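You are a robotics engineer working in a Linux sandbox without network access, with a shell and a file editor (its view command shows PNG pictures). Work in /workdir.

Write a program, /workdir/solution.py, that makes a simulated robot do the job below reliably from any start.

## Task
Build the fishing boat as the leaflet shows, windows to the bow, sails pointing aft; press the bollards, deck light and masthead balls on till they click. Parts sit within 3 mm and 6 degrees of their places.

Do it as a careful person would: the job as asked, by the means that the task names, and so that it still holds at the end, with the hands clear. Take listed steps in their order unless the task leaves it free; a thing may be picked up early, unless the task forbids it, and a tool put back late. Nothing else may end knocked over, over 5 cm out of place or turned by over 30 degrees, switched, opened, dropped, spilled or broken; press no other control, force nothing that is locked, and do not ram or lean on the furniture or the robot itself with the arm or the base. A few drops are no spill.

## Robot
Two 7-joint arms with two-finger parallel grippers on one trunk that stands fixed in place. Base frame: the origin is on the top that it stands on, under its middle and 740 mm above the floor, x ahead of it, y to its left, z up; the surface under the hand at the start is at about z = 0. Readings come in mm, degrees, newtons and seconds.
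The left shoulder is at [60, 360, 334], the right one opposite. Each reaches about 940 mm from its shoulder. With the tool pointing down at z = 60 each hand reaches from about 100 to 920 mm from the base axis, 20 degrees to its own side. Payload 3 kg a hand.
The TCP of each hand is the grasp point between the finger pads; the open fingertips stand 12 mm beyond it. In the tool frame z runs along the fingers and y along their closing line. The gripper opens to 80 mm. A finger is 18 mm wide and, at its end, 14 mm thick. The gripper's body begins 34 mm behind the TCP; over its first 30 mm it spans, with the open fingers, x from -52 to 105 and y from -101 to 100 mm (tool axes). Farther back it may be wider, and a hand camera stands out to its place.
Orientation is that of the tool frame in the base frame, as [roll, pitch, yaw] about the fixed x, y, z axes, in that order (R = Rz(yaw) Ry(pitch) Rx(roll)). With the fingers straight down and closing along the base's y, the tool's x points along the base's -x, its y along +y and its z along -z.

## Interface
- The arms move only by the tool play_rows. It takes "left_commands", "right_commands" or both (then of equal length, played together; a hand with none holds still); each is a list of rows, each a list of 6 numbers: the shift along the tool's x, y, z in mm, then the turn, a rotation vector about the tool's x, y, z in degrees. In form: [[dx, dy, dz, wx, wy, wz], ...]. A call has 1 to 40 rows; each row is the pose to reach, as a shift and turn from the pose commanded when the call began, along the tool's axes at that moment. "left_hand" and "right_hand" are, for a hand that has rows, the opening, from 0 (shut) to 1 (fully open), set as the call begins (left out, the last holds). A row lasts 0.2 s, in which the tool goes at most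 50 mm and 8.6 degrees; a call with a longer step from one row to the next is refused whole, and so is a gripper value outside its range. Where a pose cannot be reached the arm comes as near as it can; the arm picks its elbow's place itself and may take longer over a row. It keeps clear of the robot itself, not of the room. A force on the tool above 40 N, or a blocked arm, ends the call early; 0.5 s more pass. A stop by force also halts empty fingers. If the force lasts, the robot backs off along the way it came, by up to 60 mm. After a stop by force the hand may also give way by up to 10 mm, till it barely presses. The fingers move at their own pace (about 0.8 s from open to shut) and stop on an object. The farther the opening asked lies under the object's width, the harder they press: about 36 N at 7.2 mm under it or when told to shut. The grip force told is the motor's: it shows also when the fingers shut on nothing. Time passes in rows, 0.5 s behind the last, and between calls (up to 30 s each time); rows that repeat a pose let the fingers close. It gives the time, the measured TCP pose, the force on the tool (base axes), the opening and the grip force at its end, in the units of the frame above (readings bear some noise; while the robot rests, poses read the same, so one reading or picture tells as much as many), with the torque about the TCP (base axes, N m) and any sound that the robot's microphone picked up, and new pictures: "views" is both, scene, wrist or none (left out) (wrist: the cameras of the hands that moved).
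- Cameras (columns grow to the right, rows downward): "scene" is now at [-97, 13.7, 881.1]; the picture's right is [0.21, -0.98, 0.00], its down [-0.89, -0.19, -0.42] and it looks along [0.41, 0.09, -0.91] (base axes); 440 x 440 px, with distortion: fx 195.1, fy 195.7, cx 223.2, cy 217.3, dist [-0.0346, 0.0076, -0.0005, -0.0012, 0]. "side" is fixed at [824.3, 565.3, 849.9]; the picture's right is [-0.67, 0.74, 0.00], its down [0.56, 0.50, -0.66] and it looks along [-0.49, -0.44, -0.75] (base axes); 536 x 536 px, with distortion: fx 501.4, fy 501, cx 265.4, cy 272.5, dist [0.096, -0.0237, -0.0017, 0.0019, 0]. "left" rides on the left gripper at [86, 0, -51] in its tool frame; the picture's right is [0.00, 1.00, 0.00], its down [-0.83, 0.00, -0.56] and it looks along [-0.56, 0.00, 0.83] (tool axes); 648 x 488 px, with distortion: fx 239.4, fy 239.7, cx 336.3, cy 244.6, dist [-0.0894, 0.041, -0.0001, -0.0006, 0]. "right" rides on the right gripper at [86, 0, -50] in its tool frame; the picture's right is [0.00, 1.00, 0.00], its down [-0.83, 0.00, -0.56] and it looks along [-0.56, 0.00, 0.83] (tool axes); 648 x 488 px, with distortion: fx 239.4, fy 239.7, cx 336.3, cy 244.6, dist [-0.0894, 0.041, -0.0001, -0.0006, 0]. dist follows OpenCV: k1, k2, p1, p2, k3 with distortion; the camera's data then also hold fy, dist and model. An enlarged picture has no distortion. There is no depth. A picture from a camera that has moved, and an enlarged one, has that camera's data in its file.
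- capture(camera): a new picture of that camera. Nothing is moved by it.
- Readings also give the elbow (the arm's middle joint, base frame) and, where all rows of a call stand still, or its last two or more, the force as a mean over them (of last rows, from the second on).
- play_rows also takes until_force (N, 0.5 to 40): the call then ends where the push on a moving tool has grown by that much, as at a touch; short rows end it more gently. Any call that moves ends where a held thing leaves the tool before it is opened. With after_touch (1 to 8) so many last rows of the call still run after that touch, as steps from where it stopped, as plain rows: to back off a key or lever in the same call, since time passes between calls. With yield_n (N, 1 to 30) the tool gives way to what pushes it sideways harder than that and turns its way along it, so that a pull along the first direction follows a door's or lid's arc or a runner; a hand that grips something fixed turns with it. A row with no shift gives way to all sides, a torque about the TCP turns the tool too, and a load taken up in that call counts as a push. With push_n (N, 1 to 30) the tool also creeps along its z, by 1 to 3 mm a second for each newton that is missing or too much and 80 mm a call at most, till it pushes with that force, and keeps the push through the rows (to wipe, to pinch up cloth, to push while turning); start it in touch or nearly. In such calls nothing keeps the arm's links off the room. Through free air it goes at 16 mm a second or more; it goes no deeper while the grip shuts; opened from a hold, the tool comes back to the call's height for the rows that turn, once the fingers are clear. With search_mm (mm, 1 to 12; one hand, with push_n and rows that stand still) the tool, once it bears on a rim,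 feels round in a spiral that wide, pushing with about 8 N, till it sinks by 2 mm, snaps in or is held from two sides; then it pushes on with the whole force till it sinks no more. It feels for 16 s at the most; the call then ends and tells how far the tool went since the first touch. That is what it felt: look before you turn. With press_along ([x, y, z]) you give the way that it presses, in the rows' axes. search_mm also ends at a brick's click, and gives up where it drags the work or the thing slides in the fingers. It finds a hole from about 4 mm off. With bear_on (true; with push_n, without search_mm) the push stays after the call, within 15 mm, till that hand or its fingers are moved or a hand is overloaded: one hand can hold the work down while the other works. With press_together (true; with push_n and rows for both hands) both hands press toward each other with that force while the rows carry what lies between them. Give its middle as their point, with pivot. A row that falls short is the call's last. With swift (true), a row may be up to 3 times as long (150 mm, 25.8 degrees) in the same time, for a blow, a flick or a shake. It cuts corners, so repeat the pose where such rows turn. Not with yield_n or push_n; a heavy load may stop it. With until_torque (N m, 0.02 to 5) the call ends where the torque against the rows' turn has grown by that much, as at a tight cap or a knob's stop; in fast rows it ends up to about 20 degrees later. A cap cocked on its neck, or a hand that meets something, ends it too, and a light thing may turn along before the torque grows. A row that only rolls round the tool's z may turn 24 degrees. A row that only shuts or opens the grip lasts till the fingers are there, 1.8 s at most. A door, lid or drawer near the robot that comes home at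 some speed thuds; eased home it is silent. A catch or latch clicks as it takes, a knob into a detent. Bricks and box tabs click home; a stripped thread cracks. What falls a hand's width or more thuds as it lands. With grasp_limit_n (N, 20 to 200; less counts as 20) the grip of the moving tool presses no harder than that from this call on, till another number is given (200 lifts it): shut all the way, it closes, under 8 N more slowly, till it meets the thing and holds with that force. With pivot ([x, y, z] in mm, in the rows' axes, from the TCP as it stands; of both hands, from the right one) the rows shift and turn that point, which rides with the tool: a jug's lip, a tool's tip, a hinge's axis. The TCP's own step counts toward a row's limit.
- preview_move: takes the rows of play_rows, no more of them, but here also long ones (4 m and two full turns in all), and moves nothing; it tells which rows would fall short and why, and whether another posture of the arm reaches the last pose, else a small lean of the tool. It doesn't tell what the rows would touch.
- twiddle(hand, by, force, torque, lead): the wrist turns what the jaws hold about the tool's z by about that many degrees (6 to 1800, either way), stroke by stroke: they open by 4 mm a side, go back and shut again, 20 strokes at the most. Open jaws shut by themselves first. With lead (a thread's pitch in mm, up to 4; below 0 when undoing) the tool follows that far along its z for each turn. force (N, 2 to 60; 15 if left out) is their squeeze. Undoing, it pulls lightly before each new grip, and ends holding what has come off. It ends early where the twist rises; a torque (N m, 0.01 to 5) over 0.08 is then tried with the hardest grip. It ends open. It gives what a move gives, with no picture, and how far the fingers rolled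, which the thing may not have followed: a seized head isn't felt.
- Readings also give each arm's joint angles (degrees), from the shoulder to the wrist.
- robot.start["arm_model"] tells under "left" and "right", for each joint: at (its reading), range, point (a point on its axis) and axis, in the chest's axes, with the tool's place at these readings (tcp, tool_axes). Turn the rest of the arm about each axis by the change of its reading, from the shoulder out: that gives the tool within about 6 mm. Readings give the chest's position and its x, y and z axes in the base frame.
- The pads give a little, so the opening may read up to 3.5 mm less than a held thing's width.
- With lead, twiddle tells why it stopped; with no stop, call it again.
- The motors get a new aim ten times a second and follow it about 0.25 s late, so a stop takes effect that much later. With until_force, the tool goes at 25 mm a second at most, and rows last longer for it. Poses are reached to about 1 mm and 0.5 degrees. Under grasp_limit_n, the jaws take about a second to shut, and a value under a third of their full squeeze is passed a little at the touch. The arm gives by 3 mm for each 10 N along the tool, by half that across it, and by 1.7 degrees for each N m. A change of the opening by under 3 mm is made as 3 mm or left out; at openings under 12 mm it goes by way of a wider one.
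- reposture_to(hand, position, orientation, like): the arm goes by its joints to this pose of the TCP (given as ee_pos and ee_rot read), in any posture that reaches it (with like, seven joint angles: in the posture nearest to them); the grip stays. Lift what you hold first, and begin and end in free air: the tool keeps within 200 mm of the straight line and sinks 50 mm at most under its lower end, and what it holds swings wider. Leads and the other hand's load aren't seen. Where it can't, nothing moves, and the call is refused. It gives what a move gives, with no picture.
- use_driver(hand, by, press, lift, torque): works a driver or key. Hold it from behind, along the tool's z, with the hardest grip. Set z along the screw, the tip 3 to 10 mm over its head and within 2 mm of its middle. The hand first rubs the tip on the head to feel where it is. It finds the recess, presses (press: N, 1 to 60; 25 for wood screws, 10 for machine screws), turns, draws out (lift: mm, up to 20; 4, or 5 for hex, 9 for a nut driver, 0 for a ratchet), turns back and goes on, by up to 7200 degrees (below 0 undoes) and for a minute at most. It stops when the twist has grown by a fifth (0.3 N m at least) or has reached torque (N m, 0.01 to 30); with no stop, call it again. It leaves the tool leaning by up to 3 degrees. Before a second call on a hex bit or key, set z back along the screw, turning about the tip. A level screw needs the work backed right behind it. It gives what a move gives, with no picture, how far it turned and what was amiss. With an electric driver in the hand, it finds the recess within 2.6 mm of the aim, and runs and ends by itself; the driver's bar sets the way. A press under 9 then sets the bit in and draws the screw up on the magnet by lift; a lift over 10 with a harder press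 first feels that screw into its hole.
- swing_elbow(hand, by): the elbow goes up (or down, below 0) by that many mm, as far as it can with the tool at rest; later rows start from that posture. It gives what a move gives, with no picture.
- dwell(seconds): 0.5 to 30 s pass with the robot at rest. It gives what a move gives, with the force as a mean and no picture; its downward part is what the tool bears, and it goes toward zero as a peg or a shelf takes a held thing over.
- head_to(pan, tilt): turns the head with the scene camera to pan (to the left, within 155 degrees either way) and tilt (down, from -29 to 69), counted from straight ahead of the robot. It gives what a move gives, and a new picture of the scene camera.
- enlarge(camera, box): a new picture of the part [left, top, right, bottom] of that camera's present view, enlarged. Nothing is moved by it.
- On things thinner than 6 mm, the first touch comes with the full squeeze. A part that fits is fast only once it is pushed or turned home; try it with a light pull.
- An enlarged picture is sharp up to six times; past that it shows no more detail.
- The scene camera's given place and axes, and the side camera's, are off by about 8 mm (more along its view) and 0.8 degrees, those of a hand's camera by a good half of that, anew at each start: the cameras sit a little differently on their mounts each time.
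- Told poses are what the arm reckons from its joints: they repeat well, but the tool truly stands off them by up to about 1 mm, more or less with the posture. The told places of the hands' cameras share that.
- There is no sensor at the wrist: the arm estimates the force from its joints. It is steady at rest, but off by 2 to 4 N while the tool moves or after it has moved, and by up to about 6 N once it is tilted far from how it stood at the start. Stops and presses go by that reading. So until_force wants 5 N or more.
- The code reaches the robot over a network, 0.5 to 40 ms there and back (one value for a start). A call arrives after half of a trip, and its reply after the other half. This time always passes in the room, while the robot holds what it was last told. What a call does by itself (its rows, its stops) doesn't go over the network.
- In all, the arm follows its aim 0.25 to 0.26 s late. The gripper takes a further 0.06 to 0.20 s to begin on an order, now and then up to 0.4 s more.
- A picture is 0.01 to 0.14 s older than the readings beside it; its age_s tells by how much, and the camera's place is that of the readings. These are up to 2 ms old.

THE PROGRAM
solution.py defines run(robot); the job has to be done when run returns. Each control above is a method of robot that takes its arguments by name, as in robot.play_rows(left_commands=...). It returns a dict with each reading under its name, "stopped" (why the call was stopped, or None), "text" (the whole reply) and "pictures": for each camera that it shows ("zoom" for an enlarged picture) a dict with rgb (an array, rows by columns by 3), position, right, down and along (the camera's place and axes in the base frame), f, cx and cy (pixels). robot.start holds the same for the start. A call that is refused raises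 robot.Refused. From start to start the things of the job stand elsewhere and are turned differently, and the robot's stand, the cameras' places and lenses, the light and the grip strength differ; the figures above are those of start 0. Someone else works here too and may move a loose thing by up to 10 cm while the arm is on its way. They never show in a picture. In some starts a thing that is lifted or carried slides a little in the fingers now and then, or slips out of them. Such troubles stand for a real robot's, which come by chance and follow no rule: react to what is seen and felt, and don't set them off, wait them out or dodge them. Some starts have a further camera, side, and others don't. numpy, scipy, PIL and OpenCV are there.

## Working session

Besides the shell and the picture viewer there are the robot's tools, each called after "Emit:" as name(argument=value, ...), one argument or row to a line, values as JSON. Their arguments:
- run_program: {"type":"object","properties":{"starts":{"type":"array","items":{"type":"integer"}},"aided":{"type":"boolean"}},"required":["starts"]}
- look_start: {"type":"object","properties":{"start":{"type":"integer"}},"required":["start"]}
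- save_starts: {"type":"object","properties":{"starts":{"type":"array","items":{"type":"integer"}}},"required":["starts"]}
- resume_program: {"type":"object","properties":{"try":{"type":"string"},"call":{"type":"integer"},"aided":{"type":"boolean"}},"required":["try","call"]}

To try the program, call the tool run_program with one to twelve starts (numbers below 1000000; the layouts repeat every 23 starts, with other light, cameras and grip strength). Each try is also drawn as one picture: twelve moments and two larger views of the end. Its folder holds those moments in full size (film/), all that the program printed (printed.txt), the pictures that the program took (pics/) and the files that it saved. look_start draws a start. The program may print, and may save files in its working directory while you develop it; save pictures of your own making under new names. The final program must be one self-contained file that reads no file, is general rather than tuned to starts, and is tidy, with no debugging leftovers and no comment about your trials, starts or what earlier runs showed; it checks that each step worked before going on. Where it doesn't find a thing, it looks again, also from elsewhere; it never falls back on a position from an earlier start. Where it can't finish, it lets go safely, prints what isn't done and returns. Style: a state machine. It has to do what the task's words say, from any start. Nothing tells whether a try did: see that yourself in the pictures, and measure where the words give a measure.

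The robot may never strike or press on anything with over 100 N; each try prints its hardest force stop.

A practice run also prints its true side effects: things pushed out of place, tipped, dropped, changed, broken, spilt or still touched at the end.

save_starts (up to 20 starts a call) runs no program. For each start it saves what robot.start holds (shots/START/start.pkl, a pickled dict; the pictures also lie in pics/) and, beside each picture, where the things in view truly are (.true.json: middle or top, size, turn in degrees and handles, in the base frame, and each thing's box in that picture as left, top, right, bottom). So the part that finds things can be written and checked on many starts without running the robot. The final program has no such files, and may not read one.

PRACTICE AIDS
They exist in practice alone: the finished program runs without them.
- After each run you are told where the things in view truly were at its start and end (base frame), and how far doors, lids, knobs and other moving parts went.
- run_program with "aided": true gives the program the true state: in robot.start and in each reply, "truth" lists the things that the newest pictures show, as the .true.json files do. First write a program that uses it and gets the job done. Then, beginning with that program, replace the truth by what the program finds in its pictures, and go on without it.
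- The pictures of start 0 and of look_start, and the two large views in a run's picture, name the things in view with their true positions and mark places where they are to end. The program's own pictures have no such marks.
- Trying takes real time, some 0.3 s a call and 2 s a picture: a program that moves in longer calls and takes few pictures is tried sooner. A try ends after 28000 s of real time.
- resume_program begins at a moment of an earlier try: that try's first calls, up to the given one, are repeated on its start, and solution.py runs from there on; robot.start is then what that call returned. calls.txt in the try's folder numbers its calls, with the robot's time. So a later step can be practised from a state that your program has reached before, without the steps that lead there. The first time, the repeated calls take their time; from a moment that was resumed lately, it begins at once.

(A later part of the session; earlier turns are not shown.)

```bash
cd /workdir && sed -n 1,330p src/i_scout.py
```

```text
# ---------------------------------------------------------------- finding things

ON_TABLE = (3, 3, 0, 0, 0, 4)       # how freely a fit may move a thing that rests on the table
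SPOT_HEIGHT = 12.0                  # how high over its floor the middle of an unknown part is taken to be
RAKE = 1.4                          # about how many degrees a mast leans aft under its sail


@dataclass
class Sighting:
    """A pose found in a picture, with how well the colours (cover) and the edges (share) agree."""

    kind: Kind
    pose: np.ndarray
    cover: float
    share: float

    @property
    def score(self):
        return self.cover + self.share

    @property
    def credible(self):
        return self.cover > 0.4 and self.share > 0.3 and self.score > 0.95


def settle(view, kind, matches, tries=3):
    """Fits the edges for the best few colour matches that differ in their turn; the best Sighting."""
    sightings, taken = [], []
    for cover, pose in matches:
        if cover < max(0.25, matches[0][0] - 0.2) or len(taken) == tries:
            break
        if all(np.linalg.norm(spin_of(inverse(other) @ pose)) > 25 for other in taken):
            taken.append(pose)
            upright_round = not kind.period and lean_of(pose) % 180 < 1
            spread = np.multiply(ON_TABLE, [1, 1, 1, 1, 1, not upright_round])
            pose, share = refine([view], kind.shape, pose, spread, about=kind.shape.middle)
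            sightings.append(Sighting(kind, pose, cover, share))
    return max(sightings, key=lambda sighting: sighting.score, default=Sighting(kind, matches[0][1], 0.0, 0.0))


def ringed(view, sighting):
    """How much of what the picture shows close round a sighting is bare table."""
    shape, middle = sighting.kind.shape, carry(sighting.pose, sighting.kind.shape.middle)
    rim = view.ground(view.project(carry(sighting.pose, shape.corners)), middle[2]) - middle
    ways = circle(1, 0, count=48)
    ring = middle + ways * ((rim @ ways.T).max(0)[:, None] + 3)
    ring = ring[view.shows(ring, view.screens, 3)]
    return (view.sample(view.mask("table"), ring).sum() + 1) / (len(ring) + 2)


def coverage(views, kind, pose):
    """How much of what the pictures would show of a part in that pose has its colours."""
    points, coloured = carry(pose, kind.shape.surface(2.5)), []
    for view in views:
        coloured += list(view.sample(view.mask(*kind.colours), points[view.shows(points, view.screens, 0.5)]))
    return sum(coloured) / (len(coloured) + 5)


def facing(views, kind, pose):
    """Above 0 where the pictures show a part's windows as in that pose, below 0 where they show it end for end."""
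    vote = 0.0
    for view, (middle, normal), way in itertools.product(views, kind.windows, (1, -1)):
        placed = pose @ frame(yaw=90 - 90 * way)
        points = carry(placed, middle + np.cross(normal, grid(*[(-2, 2)] * 3)))
        frontal = max(unit(view.eye - points[0]) @ placed[:3, :3] @ normal - 0.15, 0)
        walled = view.sample(view.mask(kind.colours[0]), points)
        vote += way * frontal * np.mean(view.shows(points, view.screens, 1) * (1 - 2 * walled))
    return vote


def faced(views, part, pose):
    """The pose, turned end for end if the part's windows say so; in doubt, the way that it was known to stand."""
    known = 0 if part.pose is None else 0.1 * pose[:3, 0] @ part.pose[:3, 0]
    return pose @ frame(yaw=180) if part.kind.windows and facing(views, part.kind, pose) + known < 0 else pose


def examine(view, kind, point, reach, tumbled=False, floor=0.0):
    """The best Sighting of a part of that kind that rests on that floor, its middle seen about where the point is."""
    best, pixel = None, view.project(point)
    for rest, period in kind.rests if tumbled else kind.rests[:1 + kind.topples]:
        at = [*view.ground(pixel, floor + carry(rest, kind.shape.middle)[2])[:2], floor]
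        poses = [frame(at, yaw) @ rest for yaw in np.arange(0, period or 1, 6)]
        sighting = settle(view, kind, sweep(view, kind.shape, kind.colours, poses, reach), 4)
        if best is None or sighting.score > best.score + 0.12:
            best = sighting
        if best.score > 1.7:
            break
    return best


class Scout:
    """Keeps the world up to date from the cameras' pictures."""

    def __init__(self, robot, world):
        self.robot, self.world = robot, world
        self.axes = np.arange(-100.0, 900, 10), np.arange(-850.0, 850, 10)
        self.cells = grid(*self.axes, [0.0])
        self.seen = np.zeros(len(self.cells), bool)     # cells of the table that a camera has had in free view
        self.bare = np.zeros(len(self.cells), bool)     # those that showed the table's own colour
        self.searched = np.zeros(len(self.cells), bool)     # those that a hand's camera has seen from near by
        self.strangers = []                             # spots that were looked at closely and are no part
        self.tumbled = set()                            # the kinds of parts that may lie any way up
        self.lost = set()                               # the steps whose parts have gone missing
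        self.head_correction = np.eye(4)

    def balanced(self, view, green=TABLE_GREEN):
        """Balances a wide picture by the table in it."""
        some = self.cells[::7][self.world.on_table(self.cells[::7], 80)]
        some = some[view.shows(some, self.world.screens(), 10)]
        return view.balance(np.median(view.sample(view.rgb, some), 0) if len(some) > 25 else green)

    def head_view(self, picture):
        view = View(picture, self.head_correction)
        view.robot = [self.world.beads(arm) for arm in self.world.arms]
        return self.balanced(view)

    def head_zoom(self):
        """The table as the head sees it, enlarged."""
        whole = View(self.robot.start["pictures"]["scene"])
        (near, right), (far, left) = self.world.table
        pixels = whole.project(grid([near + 100, far], [right - 40, left + 40], [0.0]))
        size = whole.size * min(1, np.max(np.ptp(pixels, axis=0) / whole.size))
        corner = np.clip((pixels.min(0) + pixels.max(0) - size) / 2, 0, whole.size - size)
        box = np.r_[corner, corner + size].round().astype(int).tolist()
        return self.head_view(self.robot.enlarge(camera="scene", box=box)["pictures"]["zoom"])

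    def measure_table(self, view, reach):
        """Moves the table's far, left and right edges to where its colour ends, if that shows in the picture."""
        table, screens = self.world.table, self.world.screens()
        for corner, axis in ((1, 0), (1, 1), (0, 1)):
            across = table[corner, axis] + (2 * corner - 1) * span(reach, 2)
            along = np.arange(table[0, 1 - axis] + 100, table[1, 1 - axis] - 30, 15)
            points = grid(along, across, [0.0])[:, [1 - axis, axis, 2]].reshape(len(along), -1, 3)
            green = view.sample(view.mask("table"), points) & view.frames(points, 3)
            green = ndimage.binary_opening(green, np.ones((1, 10)))
            last = len(across) - 1 - green[:, ::-1].argmax(1)
            lines = np.flatnonzero(last < len(across) - 5)
            lines = lines[view.shows(points[lines, last[lines] + 4], screens, 6)]
            ends = across[last[lines]]
            alike = np.abs(ends[:, None] - ends) < 7
            if len(ends) and alike.sum(1).max() >= 7:
                table[corner, axis] = np.median(ends[alike[alike.sum(1).argmax()]])

    def find_furniture(self, view):
        """Finds the hull, the leaflet and the rack anywhere on the table; tells whether all three were there."""
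        world = self.world
        middle = np.r_[world.table.mean(0), 0]
        for thing, yaws in ((world.hull, span(177, 6)), (world.leaflet, span(40, 4)), (world.rack, span(177, 6))):
            known = [other for other in (world.hull, world.leaflet) if other.pose is not None and other is not thing]
            view.screens = [(other.shape, other.pose) for other in known]
            at, allowed = middle, None if thing is world.leaflet else world.on_table
            for reach in (500, 40):
                poses = [frame(at, yaw) for yaw in yaws]
                matches = sweep(view, thing.shape, thing.kind.colours, poses, reach, allowed)
                at = matches[0][1][:3, 3]
            cover, pose = matches[0]
            pose = search(view, thing.shape, [pose @ frame(yaw=yaw) for yaw in span(5, 1)],
                          grid(span(16, 2), span(16, 2), [0.0]))
            sighting = settle(view, thing.kind, [(cover, pose), *matches])
            if not sighting.credible:
                return False
            thing.put(sighting.pose)
        world.rack.put(max((world.rack.pose @ frame(yaw=yaw) for yaw in (0, 180)), key=self.rack_likeness(view)))
        return True

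    def rack_likeness(self, view):
        """A measure of how well the rack, with what it holds, agrees with the picture in a given pose."""
        riders = self.world.riders(self.world.rack)

        def likeness(pose):
            on_rack = [np.eye(4), *(rider.local for rider in riders[1:])]
            return fit([(view, rider.shape) for rider in riders],
                       lambda x: [inverse(view.pose) @ pose @ nudge(x) @ local for local in on_rack],
                       (3, 3, 1e-3, 1e-3, 1e-3, 2), (3, 2))[1]

        return likeness

    def realign(self, view, hull):
        """Takes the hull's pose as a hand's camera has measured it, and corrects the head's findings by that."""
        error = (hull[:3, 3] - self.world.hull.pose[:3, 3]) * [1, 1, 0]
        view.pose = shifted(view.pose, error)
        self.head_correction = inverse(view.told) @ view.pose
        self.world.hull.put(hull)
        self.world.table += error[:2]
        for thing in (self.world.rack, self.world.leaflet):
            thing.put(shifted(thing.pose, error))

    def track(self, view, thing):
        """Measures one of the large things anew. None: too little of it is in view; else whether it was there."""
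        view.screens = self.world.screens([thing])
        points = carry(thing.pose, Sight(view, thing.shape, inverse(view.pose) @ thing.pose).points)
        if len(points) < 100 or np.sqrt(np.linalg.eigvalsh(np.cov(points[:, :2].T))[0]) < 18:
            return None
        before = refine([view], thing.shape, thing.pose, np.zeros(6), (2,))[1]
        pose = search(view, thing.shape, [thing.pose @ frame(yaw=yaw) for yaw in span(2, 1)],
                      grid(span(14, 2), span(14, 2), [0.0]))
        pose, share = refine([view], thing.shape, pose, ON_TABLE, (4, 3, 2))
        evidence = share * len(points)
        if share > max(0.45, before + 0.1) and (evidence > 0.8 * thing.evidence or (share > 0.65 and evidence > 250)):
            thing.put(pose)
            thing.evidence = evidence
        thing.evidence = max(thing.evidence, before * len(points))
        return max(share, before) > 0.3

    def note_bare(self, view):
        """Notes which cells the picture shows bare; returns those that it shows from well above."""
        rays = self.cells - view.eye
        shown = np.flatnonzero(np.linalg.norm(rays[:, :2], axis=1) < -1.2 * rays[:, 2])
        shown = shown[view.shows(self.cells[shown], self.world.screens(self.world.clutter), 6)]
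        self.seen[shown] = True
        self.bare[shown] |= view.sample(view.mask("table"), self.cells[shown])
        return shown

    def next_target(self, hints):
        """The point of the table that is most worth a look, or None once all of it has been searched.

        hints: (point, how far round it a missing part may well be).
        """
        world = self.world
        left = np.flatnonzero(~self.searched & world.on_table(self.cells, 20) & (self.cells[:, 0] > 0))
        laden = [*world.riders(world.hull), *world.riders(world.rack)] if self.missing() else []
        left = left[~screened(4000 * UP, self.cells[left], world.screens(laden), 8)]
        if not len(left):
            return None
        worth = np.zeros(len(self.cells))
        for point, reach in hints:
            worth[left] += reach ** -2 / (1 + (np.linalg.norm(self.cells[left] - point * [1, 1, 0], axis=1) / reach) ** 4)
        worth *= np.where(self.bare, 1, 5)
        worth = ndimage.gaussian_filter(worth.reshape(len(self.axes[0]), -1), 7).ravel()
        target = self.cells[left[worth[left].argmax()]]
        self.searched |= np.linalg.norm(self.cells - target, axis=1) < 45
        return target

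    def start_over(self):
        """Forgets where it has looked."""
        self.searched[:] = False
        self.strangers = []

    def map_clutter(self):
        """Takes what covers the table and is nothing known for an obstacle, and trusts the rest to be free."""
        world = self.world
        covered = np.flatnonzero(self.seen & ~self.bare & world.on_table(self.cells, 15))
        covered = covered[~screened(4000 * UP, self.cells[covered], world.screens(world.clutter), 22)]
        image = np.isin(np.arange(len(self.cells)), covered).reshape(len(self.axes[0]), -1)
        labels, count = ndimage.label(ndimage.binary_opening(image, np.ones((3, 3))))
        world.clutter = []
        for label in range(1, count + 1):
            points = (self.cells[labels.ravel() == label, None, :2] + grid([-8, 8], [-8, 8])).reshape(-1, 2)
            outline = cv2.convexHull(points.astype(np.float32))[:, 0]
            world.clutter.append(fixture([prism(outline, 0, min(110.0, 1.5 * np.ptp(points, axis=0).max()))]))
        world.unknown = 0.0

    def loose(self, hand=None):
        """The parts that are not on the rack, on the boat or in that hand."""
        return [part for part in self.world.parts.values()
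                if part.parent is None and (hand is None or part is not hand.load)]

    def missing(self):
        """The steps whose parts have been lost and not found again."""
        return [step for step in STEPS if step in self.lost and self.world.parts[step].pose is None]

    def forget_moved(self, view, hand):
        """Forgets the place of a loose part where the picture shows the bare table instead."""
        for part in self.loose(hand):
            if part.pose is not None and np.linalg.norm(part.pose[:3, 3] - view.eye) < 450:
                points = carry(part.pose, (part.shape.corners + part.shape.middle) / 2)
                shown = view.shows(points, self.world.screens([part]), 3)
                if shown.mean() > 0.7 and view.sample(view.mask("table"), points[shown]).mean() > 0.8:
                    part.local = None

    def patches(self, view, foreign, floor, counts):
        """A halved picture's patches of a part's size, of the floor's points that count: (point, radius)."""
        where = np.argwhere(foreign)
        points = view.ground(2.0 * where[:, ::-1], floor + SPOT_HEIGHT * bool(floor))
        rays = points - view.eye
        asked = np.linalg.norm(rays[:, :2], axis=1) < -1.6 * rays[:, 2]
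        asked[asked] = counts(points[asked])
        asked[asked] = view.shows(points[asked], self.world.screens(), 3.5)
        foreign[tuple(where.T)] = asked
        labels, count = ndimage.label(ndimage.binary_dilation(foreign))
        found = []
        for label in range(1, count + 1):
            pixels = 2.0 * np.argwhere(foreign & (labels == label))[:, ::-1]
            points = view.ground(pixels, floor + SPOT_HEIGHT)
            point = (points.min(0) + points.max(0)) / 2
            pixel = 2 * (point - view.eye) @ view.pose[:3, 2] / view.focal[0]
            breadth = pixel + 4 * np.sqrt(abs(np.linalg.eigvalsh(np.cov(points[:, :2].T, bias=True))[0]))
            radius = np.linalg.norm(points - point, axis=1).max()
            if len(points) * pixel ** 2 > 45 and breadth > 7 and radius < 95 and view.within(pixels, 6).all():
                found.append((point, radius))
        return sorted(found, key=lambda spot: -spot[1])

    def spots(self, view):
        """What may be a part: on the table, anything unknown; on the boat and the rack, a lost part's colour."""
        world = self.world
        found = self.patches(view, ~view.mask("table")[::2, ::2], 0.0, lambda points: world.on_table(points, 8))
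        for step, (thing, floor) in itertools.product(self.missing(), ((world.hull, DECK), (world.rack, RACK_TOP))):
            coloured = ndimage.binary_opening(view.mask(step.kind.colours[0]), np.ones((4, 4)))[::2, ::2]
            found += self.patches(view, coloured, floor, lambda points, under=thing: screened(
                4000 * UP, points - (SPOT_HEIGHT + 4) * UP, [(under.shape, under.pose)], -2))
        return found

    def identify(self, hand, point, radius):
        """Looks closely at a spot, and notes the part that lies there; tells whether there was one."""
        view, floor = hand.look(point, 1.1 * radius + 12), round(point[2] - SPOT_HEIGHT)
        view.screens = self.world.screens([*self.loose(hand), *self.world.clutter])
        around = point + grid(span(radius + 2, 1), span(radius + 2, 1), [0.0])
        around = around[view.shows(around, self.world.screens(self.world.clutter))]
        kinds = [step.kind for step in self.missing()] if floor else [part.kind for part in self.loose(hand)]
        sightings = [examine(view, kind, point, 6 + max(0.4 * kind.shape.radius, radius - 0.7 * kind.shape.radius),
                             kind in self.tumbled, floor)
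                     for kind in dict.fromkeys(kinds) if view.sample(view.mask(kind.colours[0]), around).sum() > 25]
        best = max(sightings, key=lambda sighting: sighting.score, default=None)
        if best is None or not best.credible or (best.share < 0.45 if floor else ringed(view, best) < 0.6):
            return False

        def doubt(part):
            """It is the part known to lie there, else a missing one, else the nearest, which has been moved."""
            return 12 if part.pose is None else gap(part.pose, best.pose)

        part = min((part for part in self.loose(hand) if part.kind is best.kind), key=doubt)
        if doubt(part) < 140:
            part.put(faced([view], part, best.pose))
        return doubt(part) < 140

    def look_at_pegs(self, hand, wide):
        """Looks whether a lost part has dropped on to its peg on the rack or on the boat."""
        world = self.world
        for step in self.missing():
```

```bash
cd /workdir && sed -n 330,530p src/i_scout.py; grep -n "== .*teal" runs/029_start5/log.txt | head -12 | cut -c1-60 | tr '\n' ' '; grep -n "== .*teal" runs/029_start0/log.txt | cut -d: -f2 | cut -c1-20 | tr '\n' ' '
```

```text
        for step in self.missing():
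            part, homes = world.parts[step], [(world.hull.pose @ frame(step.seat), world.hull)]
            for home, parent in homes + ([(world.rack.pose @ frame(step.racked), world.rack)] if step.racked else []):
                top = carry(home, [part.shape.high * UP])
                if part.pose is None and np.linalg.norm(top - wide.eye) < 450 and wide.shows(top, margin=15)[0]:
                    part.put(home, parent)
                    sighting = self.measure_fitted([self.close_view(hand, part, 30)], step, home)
                    if not sighting.credible or sighting.share < 0.45:
                        part.local = part.parent = None

    def wide(self, hand):
        view = self.balanced(hand.look(), hand.green)
        hand.green = view.green
        return view

    def scan(self, hand, view=None):
        """Takes in what a hand's camera shows; tells whether the hull and the rack still stand where they stood."""
        world = self.world
        view = view or self.wide(hand)
        steady = [self.track(view, thing) for thing in (world.hull, world.rack, world.leaflet)]
        if False in steady[:2]:
            return False
        self.measure_table(view, 40)
        self.forget_moved(view, hand)
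        self.look_at_pegs(hand, view)
        tried = list(self.strangers)
        spots = self.spots(view)
        while spots:
            point, radius = spots.pop(0)
            if all(np.linalg.norm(point - other) + abs(radius - size) > 8 + size / 4 for other, size in tried):
                tried.append((point, radius))
                if not self.identify(hand, point, radius):
                    self.strangers.append((point, radius))
                elif radius > 20:
                    spots = self.spots(view)
        shown = self.note_bare(view)
        self.searched[shown] |= self.bare[shown]
        return True

    def close_view(self, hand, part, margin=8.0):
        """An enlarged picture of a part, with everything else as screens."""
        view = hand.look(carry(part.pose, part.shape.corners), margin)
        view.screens = self.world.screens([part, *self.world.clutter])
        return view

    def find_again(self, hand, part):
        """Measures a part from close by; returns the view, or None, forgetting its place, if it isn't there."""
        view = self.close_view(hand, part, 16)
        if part.parent is None:
            lowest = carry(part.pose, part.shape.corners)[:, 2].min()
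            sighting = examine(view, part.kind, carry(part.pose, part.shape.middle), 12, part.kind in self.tumbled,
                               min((0.0, RACK_TOP, DECK), key=lambda floor: abs(floor - lowest)))
            pose, found = faced([view], part, sighting.pose), sighting.credible
        else:
            turns_ = [part.pose @ frame(yaw=yaw) for yaw in span(24 if part.kind.period else 0, 3)]
            pose = search(view, part.shape, turns_, grid(span(4, 0.5), span(4, 0.5), [0.0]))
            pose, share = refine([view], part.shape, pose, (1, 1, 0.3, 1, 1, 3 if part.kind.period else 0))
            found = share > 0.35
        if not found:
            part.local = part.parent = None
            return None
        part.put(pose, part.parent)
        return view

    @staticmethod
    def triangulate(views, part, pose):
        """A part's pose, height included, from views at several distances; None if the last shows it gone."""
        turn = 3 if part.kind.period or lean_of(pose) > 45 else 0
        lean = 0.05 if part.parent is None else 1.0
        pose, _ = refine(views, part.shape, pose, (1.5, 1.5, 1, lean, lean, turn), (8, 5, 3, 2, 2), part.shape.middle)
        hidden = len(Sight(views[-1], part.shape, inverse(views[-1].pose) @ pose).points) < 30
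        share = refine(views[-1:], part.shape, pose, (0.7, 0.7, 0.7, 0, 0, 0), (8, 4, 2))[1]
        return pose if hidden or share > 0.25 else None

    def measure_grip(self, hand, pressed=False):
        """Looks at the held part, since it may have sagged or swung between the pads, or been pressed up.

        A small part that has slid towards the camera looks much as if it had sagged, which is far likelier.
        """
        view, part = self.close_view(hand, hand.load), hand.load
        shape, before = part.shape, part.pose
        pads = view.tool @ PAD_MIDDLE
        level = unit(np.cross(pads[:3, 1], UP))
        pads[:3, :3] = np.c_[level, pads[:3, 1], np.cross(level, pads[:3, 1])]
        size, lever = min(shape.radius / 40, 1) ** 2, max(0.4, shape.radius / 45)
        swings, slides = span(20 * size, 1 / lever), grid(span(8 * size, 0.5), [0], span(5, 0.5) + (4.5 if pressed else -3))
        odds = 1 / (1 + 0.04 * np.hypot(np.hypot(slides[:, 0] / size, 0.5 * slides[:, 2]), lever * swings[:, None] / size))
        poses = [pads @ frame(rotation=spin([0, swing, 0])) @ inverse(pads) @ before for swing in swings]
        spread = (0.4 * size, 0.5, 0.4, 0.5 * size, size, (0.01, 2, 0.5)[len(part.kind.widths) if part.kind.period else 0])
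        fits = []
        for pose, widths in (before, (4, 3, 2)), (search(view, shape, poses, slides @ pads[:3, :3].T, odds), (6, 4, 3, 2)):
            x, share = fit([(view, shape)], lambda y: [inverse(view.pose) @ pads @ nudge(y) @ inverse(pads) @ pose],
                           spread, widths)
            fits.append((pads @ nudge(x) @ inverse(pads) @ pose, share))
        pose, share = fits[1] if fits[1][1] > max(fits[0][1] + 0.08, 0.4) else fits[0]
        hand.grip = inverse(pose) @ view.tool
        hand.stand(view.tool)
        return fits

    def measure_seat(self, hand, step, wide):
        """The pose in which the held part will sit, from the hull or from the part that is to carry it."""
        world = self.world
        view = hand.look(carry(world.hull.pose, np.add(step.seat, step.slide * UP)), 0.6 * step.kind.shape.radius + 20)
        wide.screens = view.screens = world.screens([world.hull])
        hull, _ = refine([wide], HULL.shape, world.hull.pose, (2, 2, 1, 0.1, 0.1, 1), (3, 2, 2), step.seat)
        hull, _ = refine([view], HULL.shape, hull, (0.3, 0.3, 0, 0, 0, 0), (4, 3, 2))
        world.hull.put(hull)
        if step.on:
            carrier = world.parts[step.on]
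            if step.kind is BALL:
                self.measure_lean(view, step.on)
            wide.screens = view.screens = world.screens([carrier])
            spread = (0.5, 0.5, 0.3, 0.1, 0.1, 2) if carrier.kind.period else (0.2, 0.2, 0.1, 0.7, 0.7, 0)
            carrier.put(refine([wide, view], carrier.shape, carrier.pose, spread, (10, 7, 5, 3, 2, 2))[0], world.hull)
        return world.seat(step)

    def measure_lean(self, view, mast):
        """Finds how far its sail's weight has pulled a mast aft, in the play of the socket."""
        world, sail = self.world, next(step for step in STEPS if step.on is mast and step.racked)
        bottom = sail.seat[2] - mast.seat[2]
        shape = rigged_mast_shape(bottom, bottom + sail.kind.shape.high[2])
        view.screens = world.screens([world.parts[mast], world.parts[sail]])
        leans = grid(span(2.25, 0.75), span(2.25, 0.75), [0.0])
        poses = [world.hull.pose @ frame(mast.seat, rotation=spin(lean - [0, RAKE, 0])) for lean in leans]
        pose = search(view, shape, poses, grid(span(0.8, 0.4), span(0.8, 0.4), [0.0]),
                      1 / (1 + 0.04 * np.linalg.norm(leans, axis=1, keepdims=True)))
        pose, _ = refine([view], shape, pose, (0.3, 0.3, 0.1, 0.5, 0.5, 0), (5, 3, 2))
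        world.parts[mast].put(pose, world.hull)
        world.parts[sail].put(pose @ frame(bottom * UP, yaw_of(world.parts[sail].local)), world.hull)

    def measure_fitted(self, views, step, seat):
        """Fits a part to the pictures: in that seat, unless it clearly stands proud, turned or tipped."""
        part, kind, shape = self.world.parts[step], step.kind, step.kind.shape
        seat = aligned(kind, seat, part.pose)
        yaws, heights = span(180 if kind.period == 360 else 0, 3), np.arange(0, min(step.slide, 25) + 2, 0.5)
        odds = 1 / (1 + np.hypot(0.01 * heights, np.minimum(0.004 * np.abs(yaws), 0.05)[:, None]))
        likely = [seat, part.pose][:len(views)]
        poses = [search(views[-1], shape, [seat @ frame(yaw=yaw) for yaw in yaws], np.outer(heights, UP), odds)]
        for axis in () if kind.pegged else circle(1, 0, count=4):
            tipped = [frame(rotation=spin(axis * lean)) for lean in range(7, 21, 2)]
            tipped = [seat @ shifted(pose, -carry(pose, shape.corners)[:, 2].min() * UP) for pose in tipped]
            poses.append(search(views[-1], shape, tipped, np.outer(span(4, 0.5), seat[:3, :3] @ np.cross(axis, UP))))
        sightings = []
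        for pose in likely + poses:
            pose, _ = refine(views, shape, pose, (0.4, 0.4, 0.5, 0.4, 0.4, 2 if kind.period else 0))
            shares = [refine([view], shape, pose, (0.4, 0.4, 0.2, 0, 0, 0), (4, 2))[1] for view in views]
            shown = [len(Sight(view, shape, inverse(view.pose) @ pose).points) + 1e-3 for view in views]
            sightings.append(Sighting(kind, pose, coverage(views, kind, pose), np.average(shares, weights=shown)))
        best = sightings[np.argmax([sighting.score + 0.15 * (k < len(likely)) for k, sighting in enumerate(sightings)])]
        part.put(faced(views, part, best.pose), part.parent)
        return best


def calibrate(hand, hull, hull_views, finger_views):
    """Finds how the hand's camera truly sits, from pictures of the hull and of the open fingers.

    Returns the hull's pose, or None if the pictures don't agree.
    """
    seen = []
    for view in hull_views:
        matches = sweep(view, HULL.shape, HULL.colours, [hull @ frame(yaw=yaw) for yaw in span(6, 2)], 40)
        pose = search(view, HULL.shape, [matches[0][1] @ frame(yaw=yaw) for yaw in span(2, 1)],
                      grid(span(10, 2), span(10, 2), span(8, 4)))
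        seen.append(inverse(view.pose) @ refine([view], HULL.shape, pose, (5, 5, 5, 1, 1, 2))[0])
    start = hull_views[0].pose @ seen[0]
    start = frame(start[:3, 3] * [1, 1, 0], yaw_of(start))
    hull_pairs = [(view, HULL.shape) for view in hull_views]
    finger_pairs = [(view, FINGER) for view in finger_views for _ in range(2)]

    def hulls(x):
        return [inverse(view.told @ nudge(x)) @ start @ nudge(x[6:]) for view in hull_views]

    def fingers(x):
        return [inverse(hand.mount @ nudge(x)) @ frame(x[12:15]) @ pose
                for pose in finger_poses(80 + x[15])] * len(finger_views)

    def misses(x, tips=()):
        corners = HULL.shape.corners[::25]
        return np.concatenate([x / spread,
                               *((carry(a, corners) - carry(b, corners)).ravel() for a, b in zip(hulls(x), seen)),
                               *(300 * (unit(finger[:3, 3]) - unit(tip)) for finger, tip in zip(fingers(x), tips))])

    spread = np.array([6, 6, 6, 1, 1, 1, 10, 10, 0.7, 0.1, 0.1, 3, 0.35, 0.35, 0.35, 0.4])
    x = least_squares(misses, np.zeros(len(spread)), loss="soft_l1").x
    tips = []
    for (view, _), finger in zip(finger_pairs, fingers(x)):
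        view.robot = []
        shifts = grid(span(5, 0.4), span(5, 0.4), [0.0]) @ view.pose[:3, :3].T
        tips.append(carry(inverse(view.pose), search(view, FINGER, [view.pose @ finger], shifts)[:3, 3]))
    x = least_squares(misses, x, loss="soft_l1", args=(tips,)).x
    x, _ = fit(hull_pairs + finger_pairs, lambda y: hulls(y) + fingers(y), spread, (6, 5, 4, 3, 2, 2), x)
    checks = [*zip(hull_pairs, hulls(x)), *zip(finger_pairs, fingers(x))]
    shares = [fit([pair], lambda _, pose=pose: [pose], [1.0], (2,))[1] for pair, pose in checks]
    if min(min(shares[:len(hull_pairs)]), np.median(shares[len(hull_pairs):])) < 0.4:
        return None
    hand.correction, hand.mount = nudge(x), frame(-x[12:15]) @ hand.mount
    pose = start @ nudge(x[6:])
    return frame(pose[:3, 3] * [1, 1, 0], yaw_of(pose))
300:[178] == plan teal fish load t=213 304:[178] == approach teal fish load t=213 311:[182] == take teal fish load t=232 318:[188] == carry teal fish load t=241 321:[190] == set_aside teal fish load t=242 326:[194] == plan teal fish load t=250 328:[194] == approach teal fish load t=250 334:[198] == search teal fish load t=256 335:[198] == plan teal fish load t=256 340:[198] == approach teal fish load t=256 345:[202] == take teal fish load t=288 352:[208] == carry teal fish load t=296 [183] == plan teal f [183] == approach te [192] == take teal f [198] == carry teal  [203] == set_aside t [207] == plan teal f [207] == approach te [211] == search teal [211] == plan teal f [211] == approach te [215] == take teal f [221] == carry teal  [224] == set_aside t [228] == plan teal f [228] == recover tea [228] == search teal [228] == plan teal f [228] == recover tea [228] == search teal [228] == plan teal f [228] == give_up tea [228] == finish teal 
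```

```bash
cd /workdir && bash dev/seg.sh 29_5 178 222 'transfer|measure_grip|find_again|triangulate: 3' ; echo; bash dev/seg.sh 29_0 183 228 'transfer|measure_grip|find_again|triangulate: 3'
```

```text
[178] transfer: NONE
[178] transfer: ASIDE teal fish load left cost 3.5 (pick 2.6 place 0.9) w32/44 grip [0 0 25.5][0, 0, 0, 0, 0, 0] tilt 0 slant 0/0 q [ 39. 14. 2. 142. -1. 25. -174.] -> [ 52. 2
[178] transfer: left cost 6.2 (pick 1.7 place 4.5) w44/56 grip [ 0 0. 26.] tilt 0 slant 0/0 q [ 50. 26. 1. 120. 0 34. -69.] -> [ 41. -9. 7. 164. 2. 25. -47.] z 88 idle 0
[182] find_again: (420.56 48.32 0.00 | yaw 56.8 lean 0)
[186] triangulate: 3 (420.62 48.49 -0.08 | yaw 56.8 lean 0) [-0.12, -0.12, 25.34]
[190] measure_grip: [0, 0, 0.1, 0, 0, 0] share 0.57 0.58 part (430.21 -90.44 75.84 | yaw 60 lean 0.2)
[194] transfer: left cost 6.6 (pick 2.1 place 4.5) w44/56 grip [ 0 0. 26.] tilt 0 slant 0/0 q [ 50. 26. 1. 120. 0 34. -69.] -> [ 41. -9. 7. 164. 2. 25. -47.] z 88 idle 0
[198] find_again: (428.89 -89.71 24.00 | yaw 60 lean 180)
[198] transfer: NONE
[198] transfer: NONE
[198] transfer: ASIDE wheelhouse left cost 1.8 (pick 1.6 place 0.1) w40/54 grip [ 0 1.7 26.2][0, 1, 0, 0, 0, -1] tilt 0 slant 0/0 q [ 59. 36. -1. 103. 1. 41. -53.] -> [ 61. 37
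[198] transfer: right cost 5.9 (pick 3.6 place 1.5) w46/58 grip [ 0 0. 32.] tilt 0 slant 0/0 q [ 26. -5. -3. 168. -1. 17. -127.] -> [ 70. 14. -5. 122. 2. 44. -24.] z 120 idle 
[202] find_again: (405.30 -196.58 -0.00 | yaw -21.2 lean 0)
[206] triangulate: 3 (405.02 -197.19 -0.25 | yaw -21.1 lean 0) [-2.82, -1.18, 26.5]
[210] measure_grip: [0, 0, 0, 0, -0.2, 0] share 0.73 0.73 part (368.85 -231.32 75.33 | yaw -30.2 lean 0.4)
[214] transfer: NONE
[214] transfer: NONE
[214] transfer: ASIDE fore masthead ball right cost 4.5 (pick 3.4 place 0.3) w15/29 grip [ 0 0. 13.7][0, -1, 0, 0, 0, 0] tilt 0 slant 0/0 q [ 20. 19. 0 135. -1. 26. -9.] -> [ 
[214] transfer: left cost 2.0 (pick 1.5 place 0.5) w15/27 grip [ 0 0. 14.] tilt 0 slant 0/0 q [ 53. 44. 0 90. 0 46. -37.] -> [ 55. -15. 0 147. 0 48. 23.] z 206 idle 0
[221] find_again: (542.80 -182.12 -0.00 | yaw 0 lean 0)

[183] transfer: NONE
[183] transfer: ASIDE teal fish load left cost 9.1 (pick 7.4 place 0.7) w32/44 grip [ 0 -11.2 25.6][0, 0, 0, 0, 0, 0] tilt 5 slant 5/5 q [ 4. 35. 70. 143. -49. 39. -97.] -> [ 
[183] transfer: right cost 5.6 (pick 2.2 place 3.4) w44/56 grip [-8. 0 23.] tilt 0 slant 0/0 q [ 41. 20. 0 132. 0 28. -109.] -> [ 55. 4. 5. 149. -1. 28. -30.] z 85 idle 0
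[192] find_again: (105.95 -67.22 -0.00 | yaw 58.2 lean 0)
[196] triangulate: 3 (105.50 -66.90 -0.54 | yaw 58.1 lean 0) [-9.16, 0.1, 27.18]
[203] measure_grip: [0, -0.1, 0.1, 0, -0.1, 0] share 0.49 0.44 part (449.42 -11.14 74.98 | yaw 149.8 lean 0.2)
[207] transfer: left cost 6.3 (pick 1.9 place 4.4) w44/56 grip [ 0 0. 26.] tilt 0 slant 0/0 q [ 41. 21. 2. 130. -1. 30. -165.] -> [ 52. -2. 4. 156. 0 26. -34.] z 88 idle 0
[211] find_again: (450.21 -10.75 24.00 | yaw 150.6 lean 180)
[211] transfer: NONE
[211] transfer: ASIDE teal fish load right cost 37.1 (pick 10.6 place 19.2) w32/49 grip [ 0 -21.6 3.4][0, 0, 0, -4, -1, 15] tilt 166 slant 16/76 q [ -3. 21. 38. 145. -15. 6. 0
[211] transfer: NONE
[211] transfer: ASIDE teal fish load right cost 38.8 (pick 10.6 place 20.9) w32/49 grip [ 0 -21.6 3.4][0, 0, 0, -4, -1, 15] tilt 166 slant 16/76 q [ -3. 21. 38. 145. -15. 6. 0
[211] transfer: NONE
[211] transfer: ASIDE teal fish load right cost 39.5 (pick 10.6 place 21.7) w32/49 grip [ 0 -21.6 3.4][0, 0, 0, -4, -1, 15] tilt 166 slant 16/76 q [ -3. 21. 38. 145. -15. 6. 0
[211] transfer: NONE
[211] transfer: ASIDE teal fish load right cost 39.9 (pick 10.6 place 22.1) w32/49 grip [ 0 -21.6 3.4][0, 0, 0, -4, -1, 15] tilt 166 slant 16/76 q [ -3. 21. 38. 145. -15. 6. 0
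[211] transfer: NONE
[211] transfer: ASIDE teal fish load right cost 40.8 (pick 10.6 place 23.0) w32/49 grip [ 0 -21.6 3.4][0, 0, 0, -4, -1, 15] tilt 166 slant 16/76 q [ -3. 21. 38. 145. -15. 6. 0
[211] transfer: NONE
[211] transfer: NONE
[211] transfer: ASIDE deck light left cost 13.3 (pick 1.6 place 11.7) w16/28 grip [-5.8 0 11.1][0, 0, 0, 0, 0, 0] tilt 90 slant 0/0 q [ 53. 26. -1. 122. 1. 31. -117.] -> [ 47.
[211] transfer: left cost 3.7 (pick 0.9 place 2.8) w16/28 grip [-5.6 0 13. ] tilt 90 slant 0/90 q [ 47. 54. 2. 72. -2. 54. -101.] -> [ 28. 31. 2. 118. 33. 116. 17.] z 141 idle
[215] find_again: (401.64 -95.34 8.00 | yaw 15.1 lean 90)
[219] triangulate: 3 (401.56 -95.13 7.95 | yaw 2.0 lean 90) [-11.8, -0.21, 6.09]
[224] measure_grip: [0, 0, 0, 0, 0, 0] share 0.67 0.67 part (551.11 -205.53 82.50 | yaw -169.5 lean 90.2)
[228] transfer: NONE
[228] transfer: NONE
[228] transfer: NONE
[228] transfer: NONE
[228] transfer: NONE
[228] transfer: NONE
```

```bash
cd /workdir && cat dev/ev.py | cut -c1-220; bash dev/seg.sh 29_7 820 960 '==|BLOCKED|measure_grip|measure_fitted|find_again|transfer|slip' | grep -A40 "plan white" | head -50
```

```text
# offline access to the looks of a run: looks(RUN) -> events; stage(e) -> (builder, hand, view) as at that look
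import sys,io; A=sys.argv[1:]; sys.argv=['x']; exec(open('/workdir/dev/replay.py').read().split("if __name__")[0])
LOG=io.StringIO()
class R: n=0
REC=R
calls_of=functools.cache(calls_of)
def runs(*specs): return [f'{int(d.split("/")[-1][:3])}_{d.split("start")[-1]}' for s in specs for d in sorted(glob.glob(f'/workdir/runs/{int(s.split("_")[0]):03d}_start{(s+"_*").split("_")[1]}'))]
@functools.cache
def looks(run):
    f=open(rundir(run)+'/events.pkl','rb'); out=[]
    while True:
        try: out.append(dict(pickle.load(f),run=run))
        except EOFError: return out
def at(run,call): return next(e for e in looks(run) if e['call']==call)
@functools.cache
def builder(run):
    F=Fake(run); F.by={c[0]:c for c in F.c}; b=Builder(F); b.fake=F; return b
class One:
    Refused=Exception
    def __init__(s,r): s.r=r
    def __getattr__(s,n): return lambda **k:s.r
def stage(e):
    b=builder(e['run']); W=b.world; by=restore(W,e); b.by=by
    for h in b.hands.values():
        d=e['hands'][h.name]; h.correction,h.mount,h.green=(np.array(d[k]) for k in('correction','mount','green'))
        h.load=by.get(d['load']); h.grip=None if d['grip'] is None else np.array(d['grip']); W.postures[h.arm]=np.array(d['q']); W.openings[h.arm]=e['open'][h.name]
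    b.todo=[s for s in STEPS if s.name not in e['done']]; b.scout.tumbled={s.kind for s in STEPS if s.name in e['tumbled']}
    h=next(h for h in b.hands.values() if h.name==e['by']); r=with_pics(e['run'],e['call'],b.fake.by[e['call']][3])
    h.robot=One(r); h.pose=np.eye(4)
    v=_look(h,*(() if h.name in r['pictures'] else (np.array([0.,0,200]),50))).balance(e['green']); v.call=e['call']
    return b,h,v
def truth_at(run,call):
    c=[c for c in calls_of(run) if c[0]<=call and isinstance(c[3],dict) and c[3].get('truth')]; return c[-1][3]['truth']
def crop(v,shape,poses,S=300,label='',grow=.62):
    px=v.project(carry(poses[0],shape.corners)); c=(px.min(0)+px.max(0))/2; r=np.ptp(px,axis=0).max()*grow; sc=min(S/2/r,6)
    im=draw(v,[(shape,p) for p in poses],sc)
    im=cv2.getRectSubPix(im,(S,S),tuple((c*sc).tolist())); cv2.putText(im,label,(3,14),0,.45,(255,255,0),1); return im
def sheet(ims,cols,path='/workdir/v/a.png'):
    ims=list(ims)
    while len(ims)%cols: ims.append(0*ims[0])
    cv2.imwrite(path,np.vstack([np.hstack(ims[i:i+cols]) for i in range(0,len(ims),cols)]))
```

```bash
cd /workdir && cat > dev/q7.py <<'E'
exec(open('/workdir/dev/ev.py').read())
ims=[]
for run in runs('29'):
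    for e in looks(run):
        if 'find_again' in e['caller'] and 'fish' in (e.get('part') or '') and len(ims)<12:
            b,h,v=stage(e); part=b.by[e['part']]; v.screens=b.world.screens([part])
            out=[]
            for rest,period in part.kind.rests:
                k=Kind(part.kind.shape,part.kind.colours,180); k.rests=[(rest,period)]
                s=examine(v,k,carry(part.pose,part.shape.middle),12,True); out.append('%.2f+%.2f'%(s.cover,s.share))
            P=frame(part.pose[:3,3]*[1,1,0],yaw_of(part.pose)); pts=carry(P,grid(span(12,1),span(18,1),[22.]))
            w=v.sample(v.mask('white'),pts).mean(); c=v.sample(v.mask(part.kind.colours[0]),pts).mean()
            _print(run,e['call'],e['part'][:6],*out,'white %.2f own %.2f'%(w,c))
            if len(ims)<8: ims.append(crop(v,part.shape,[part.pose],240,run))
sheet(ims,4)
E
python3 dev/q7.py | head -24; grep -n "white sail" runs/029_start7/log.txt | grep "==" | head -14 | cut -d: -f2 | cut -c1-22 | tr '\n' ' '
```

```text
29_0 166 orange 0.88+0.72 0.86+0.38 0.88+0.90 0.63+0.16 white 0.42 own 0.52
29_0 192 teal f 0.91+0.66 0.70+0.28 0.91+0.78 0.80+0.25 white 0.47 own 0.51
29_0 211 teal f 0.94+0.65 0.92+0.40 0.94+0.78 0.69+0.12 white 0.50 own 0.50
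29_1 142 orange 0.91+0.63 0.89+0.35 0.91+0.74 0.62+0.15 white 0.48 own 0.45
29_1 163 teal f 0.91+0.62 0.90+0.48 0.91+0.76 0.64+0.12 white 0.50 own 0.44
29_11 178 orange 0.90+0.60 0.87+0.49 0.90+0.67 0.66+0.12 white 0.48 own 0.47
29_11 203 teal f 0.90+0.66 0.90+0.55 0.90+0.65 0.65+0.25 white 0.48 own 0.50
29_2 379 orange 0.89+0.60 0.87+0.25 0.89+0.66 0.65+0.12 white 0.46 own 0.47
29_2 404 teal f 0.93+0.61 0.86+0.26 0.93+0.58 0.69+0.22 white 0.46 own 0.53
29_21 154 orange 0.88+0.52 0.87+0.39 0.88+0.71 0.64+0.17 white 0.43 own 0.46
29_21 175 teal f 0.92+0.60 0.91+0.39 0.92+0.60 0.67+0.16 white 0.51 own 0.48
29_3 152 orange 0.89+0.75 0.63+0.21 0.89+0.89 0.70+0.28 white 0.46 own 0.49
29_3 173 teal f 0.92+0.49 0.90+0.32 0.92+0.60 0.67+0.14 white 0.52 own 0.47
29_4 172 orange 0.89+0.62 0.88+0.35 0.89+0.61 0.64+0.14 white 0.44 own 0.49
29_4 201 teal f 0.91+0.66 0.85+0.34 0.91+0.78 0.69+0.10 white 0.54 own 0.41
29_5 160 orange 0.91+0.58 0.89+0.48 0.91+0.63 0.63+0.28 white 0.44 own 0.50
29_5 182 teal f 0.93+0.71 0.66+0.22 0.93+0.81 0.86+0.35 white 0.47 own 0.52
29_5 198 teal f 0.92+0.51 0.91+0.46 0.92+0.63 0.66+0.17 white 0.51 own 0.46
29_6 202 orange 0.92+0.65 0.88+0.38 0.92+0.83 0.66+0.12 white 0.49 own 0.47
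29_6 226 teal f 0.90+0.56 0.87+0.30 0.90+0.65 0.64+0.35 white 0.46 own 0.50
29_6 237 teal f 0.92+0.72 0.89+0.36 0.92+0.65 0.69+0.10 white 0.54 own 0.43
29_7 165 orange 0.91+0.52 0.89+0.40 0.91+0.60 0.66+0.15 white 0.42 own 0.52
29_7 188 teal f 0.93+0.67 0.90+0.40 0.93+0.72 0.67+0.15 white 0.51 own 0.47
29_8 175 orange 0.90+0.51 0.88+0.42 0.90+0.51 0.66+0.12 white 0.46 own 0.48
[749] == plan white sa [749] == approach whit [760] == take white sa [766] == carry white s [769] == sight white s [771] == aim white sai [773] == set_on white  [780] == lift_off whit [781] == sight white s [783] == aim white sai [785] == set_on white  [793] == lift_off whit [794] == sight white s [796] == aim white sai 
```

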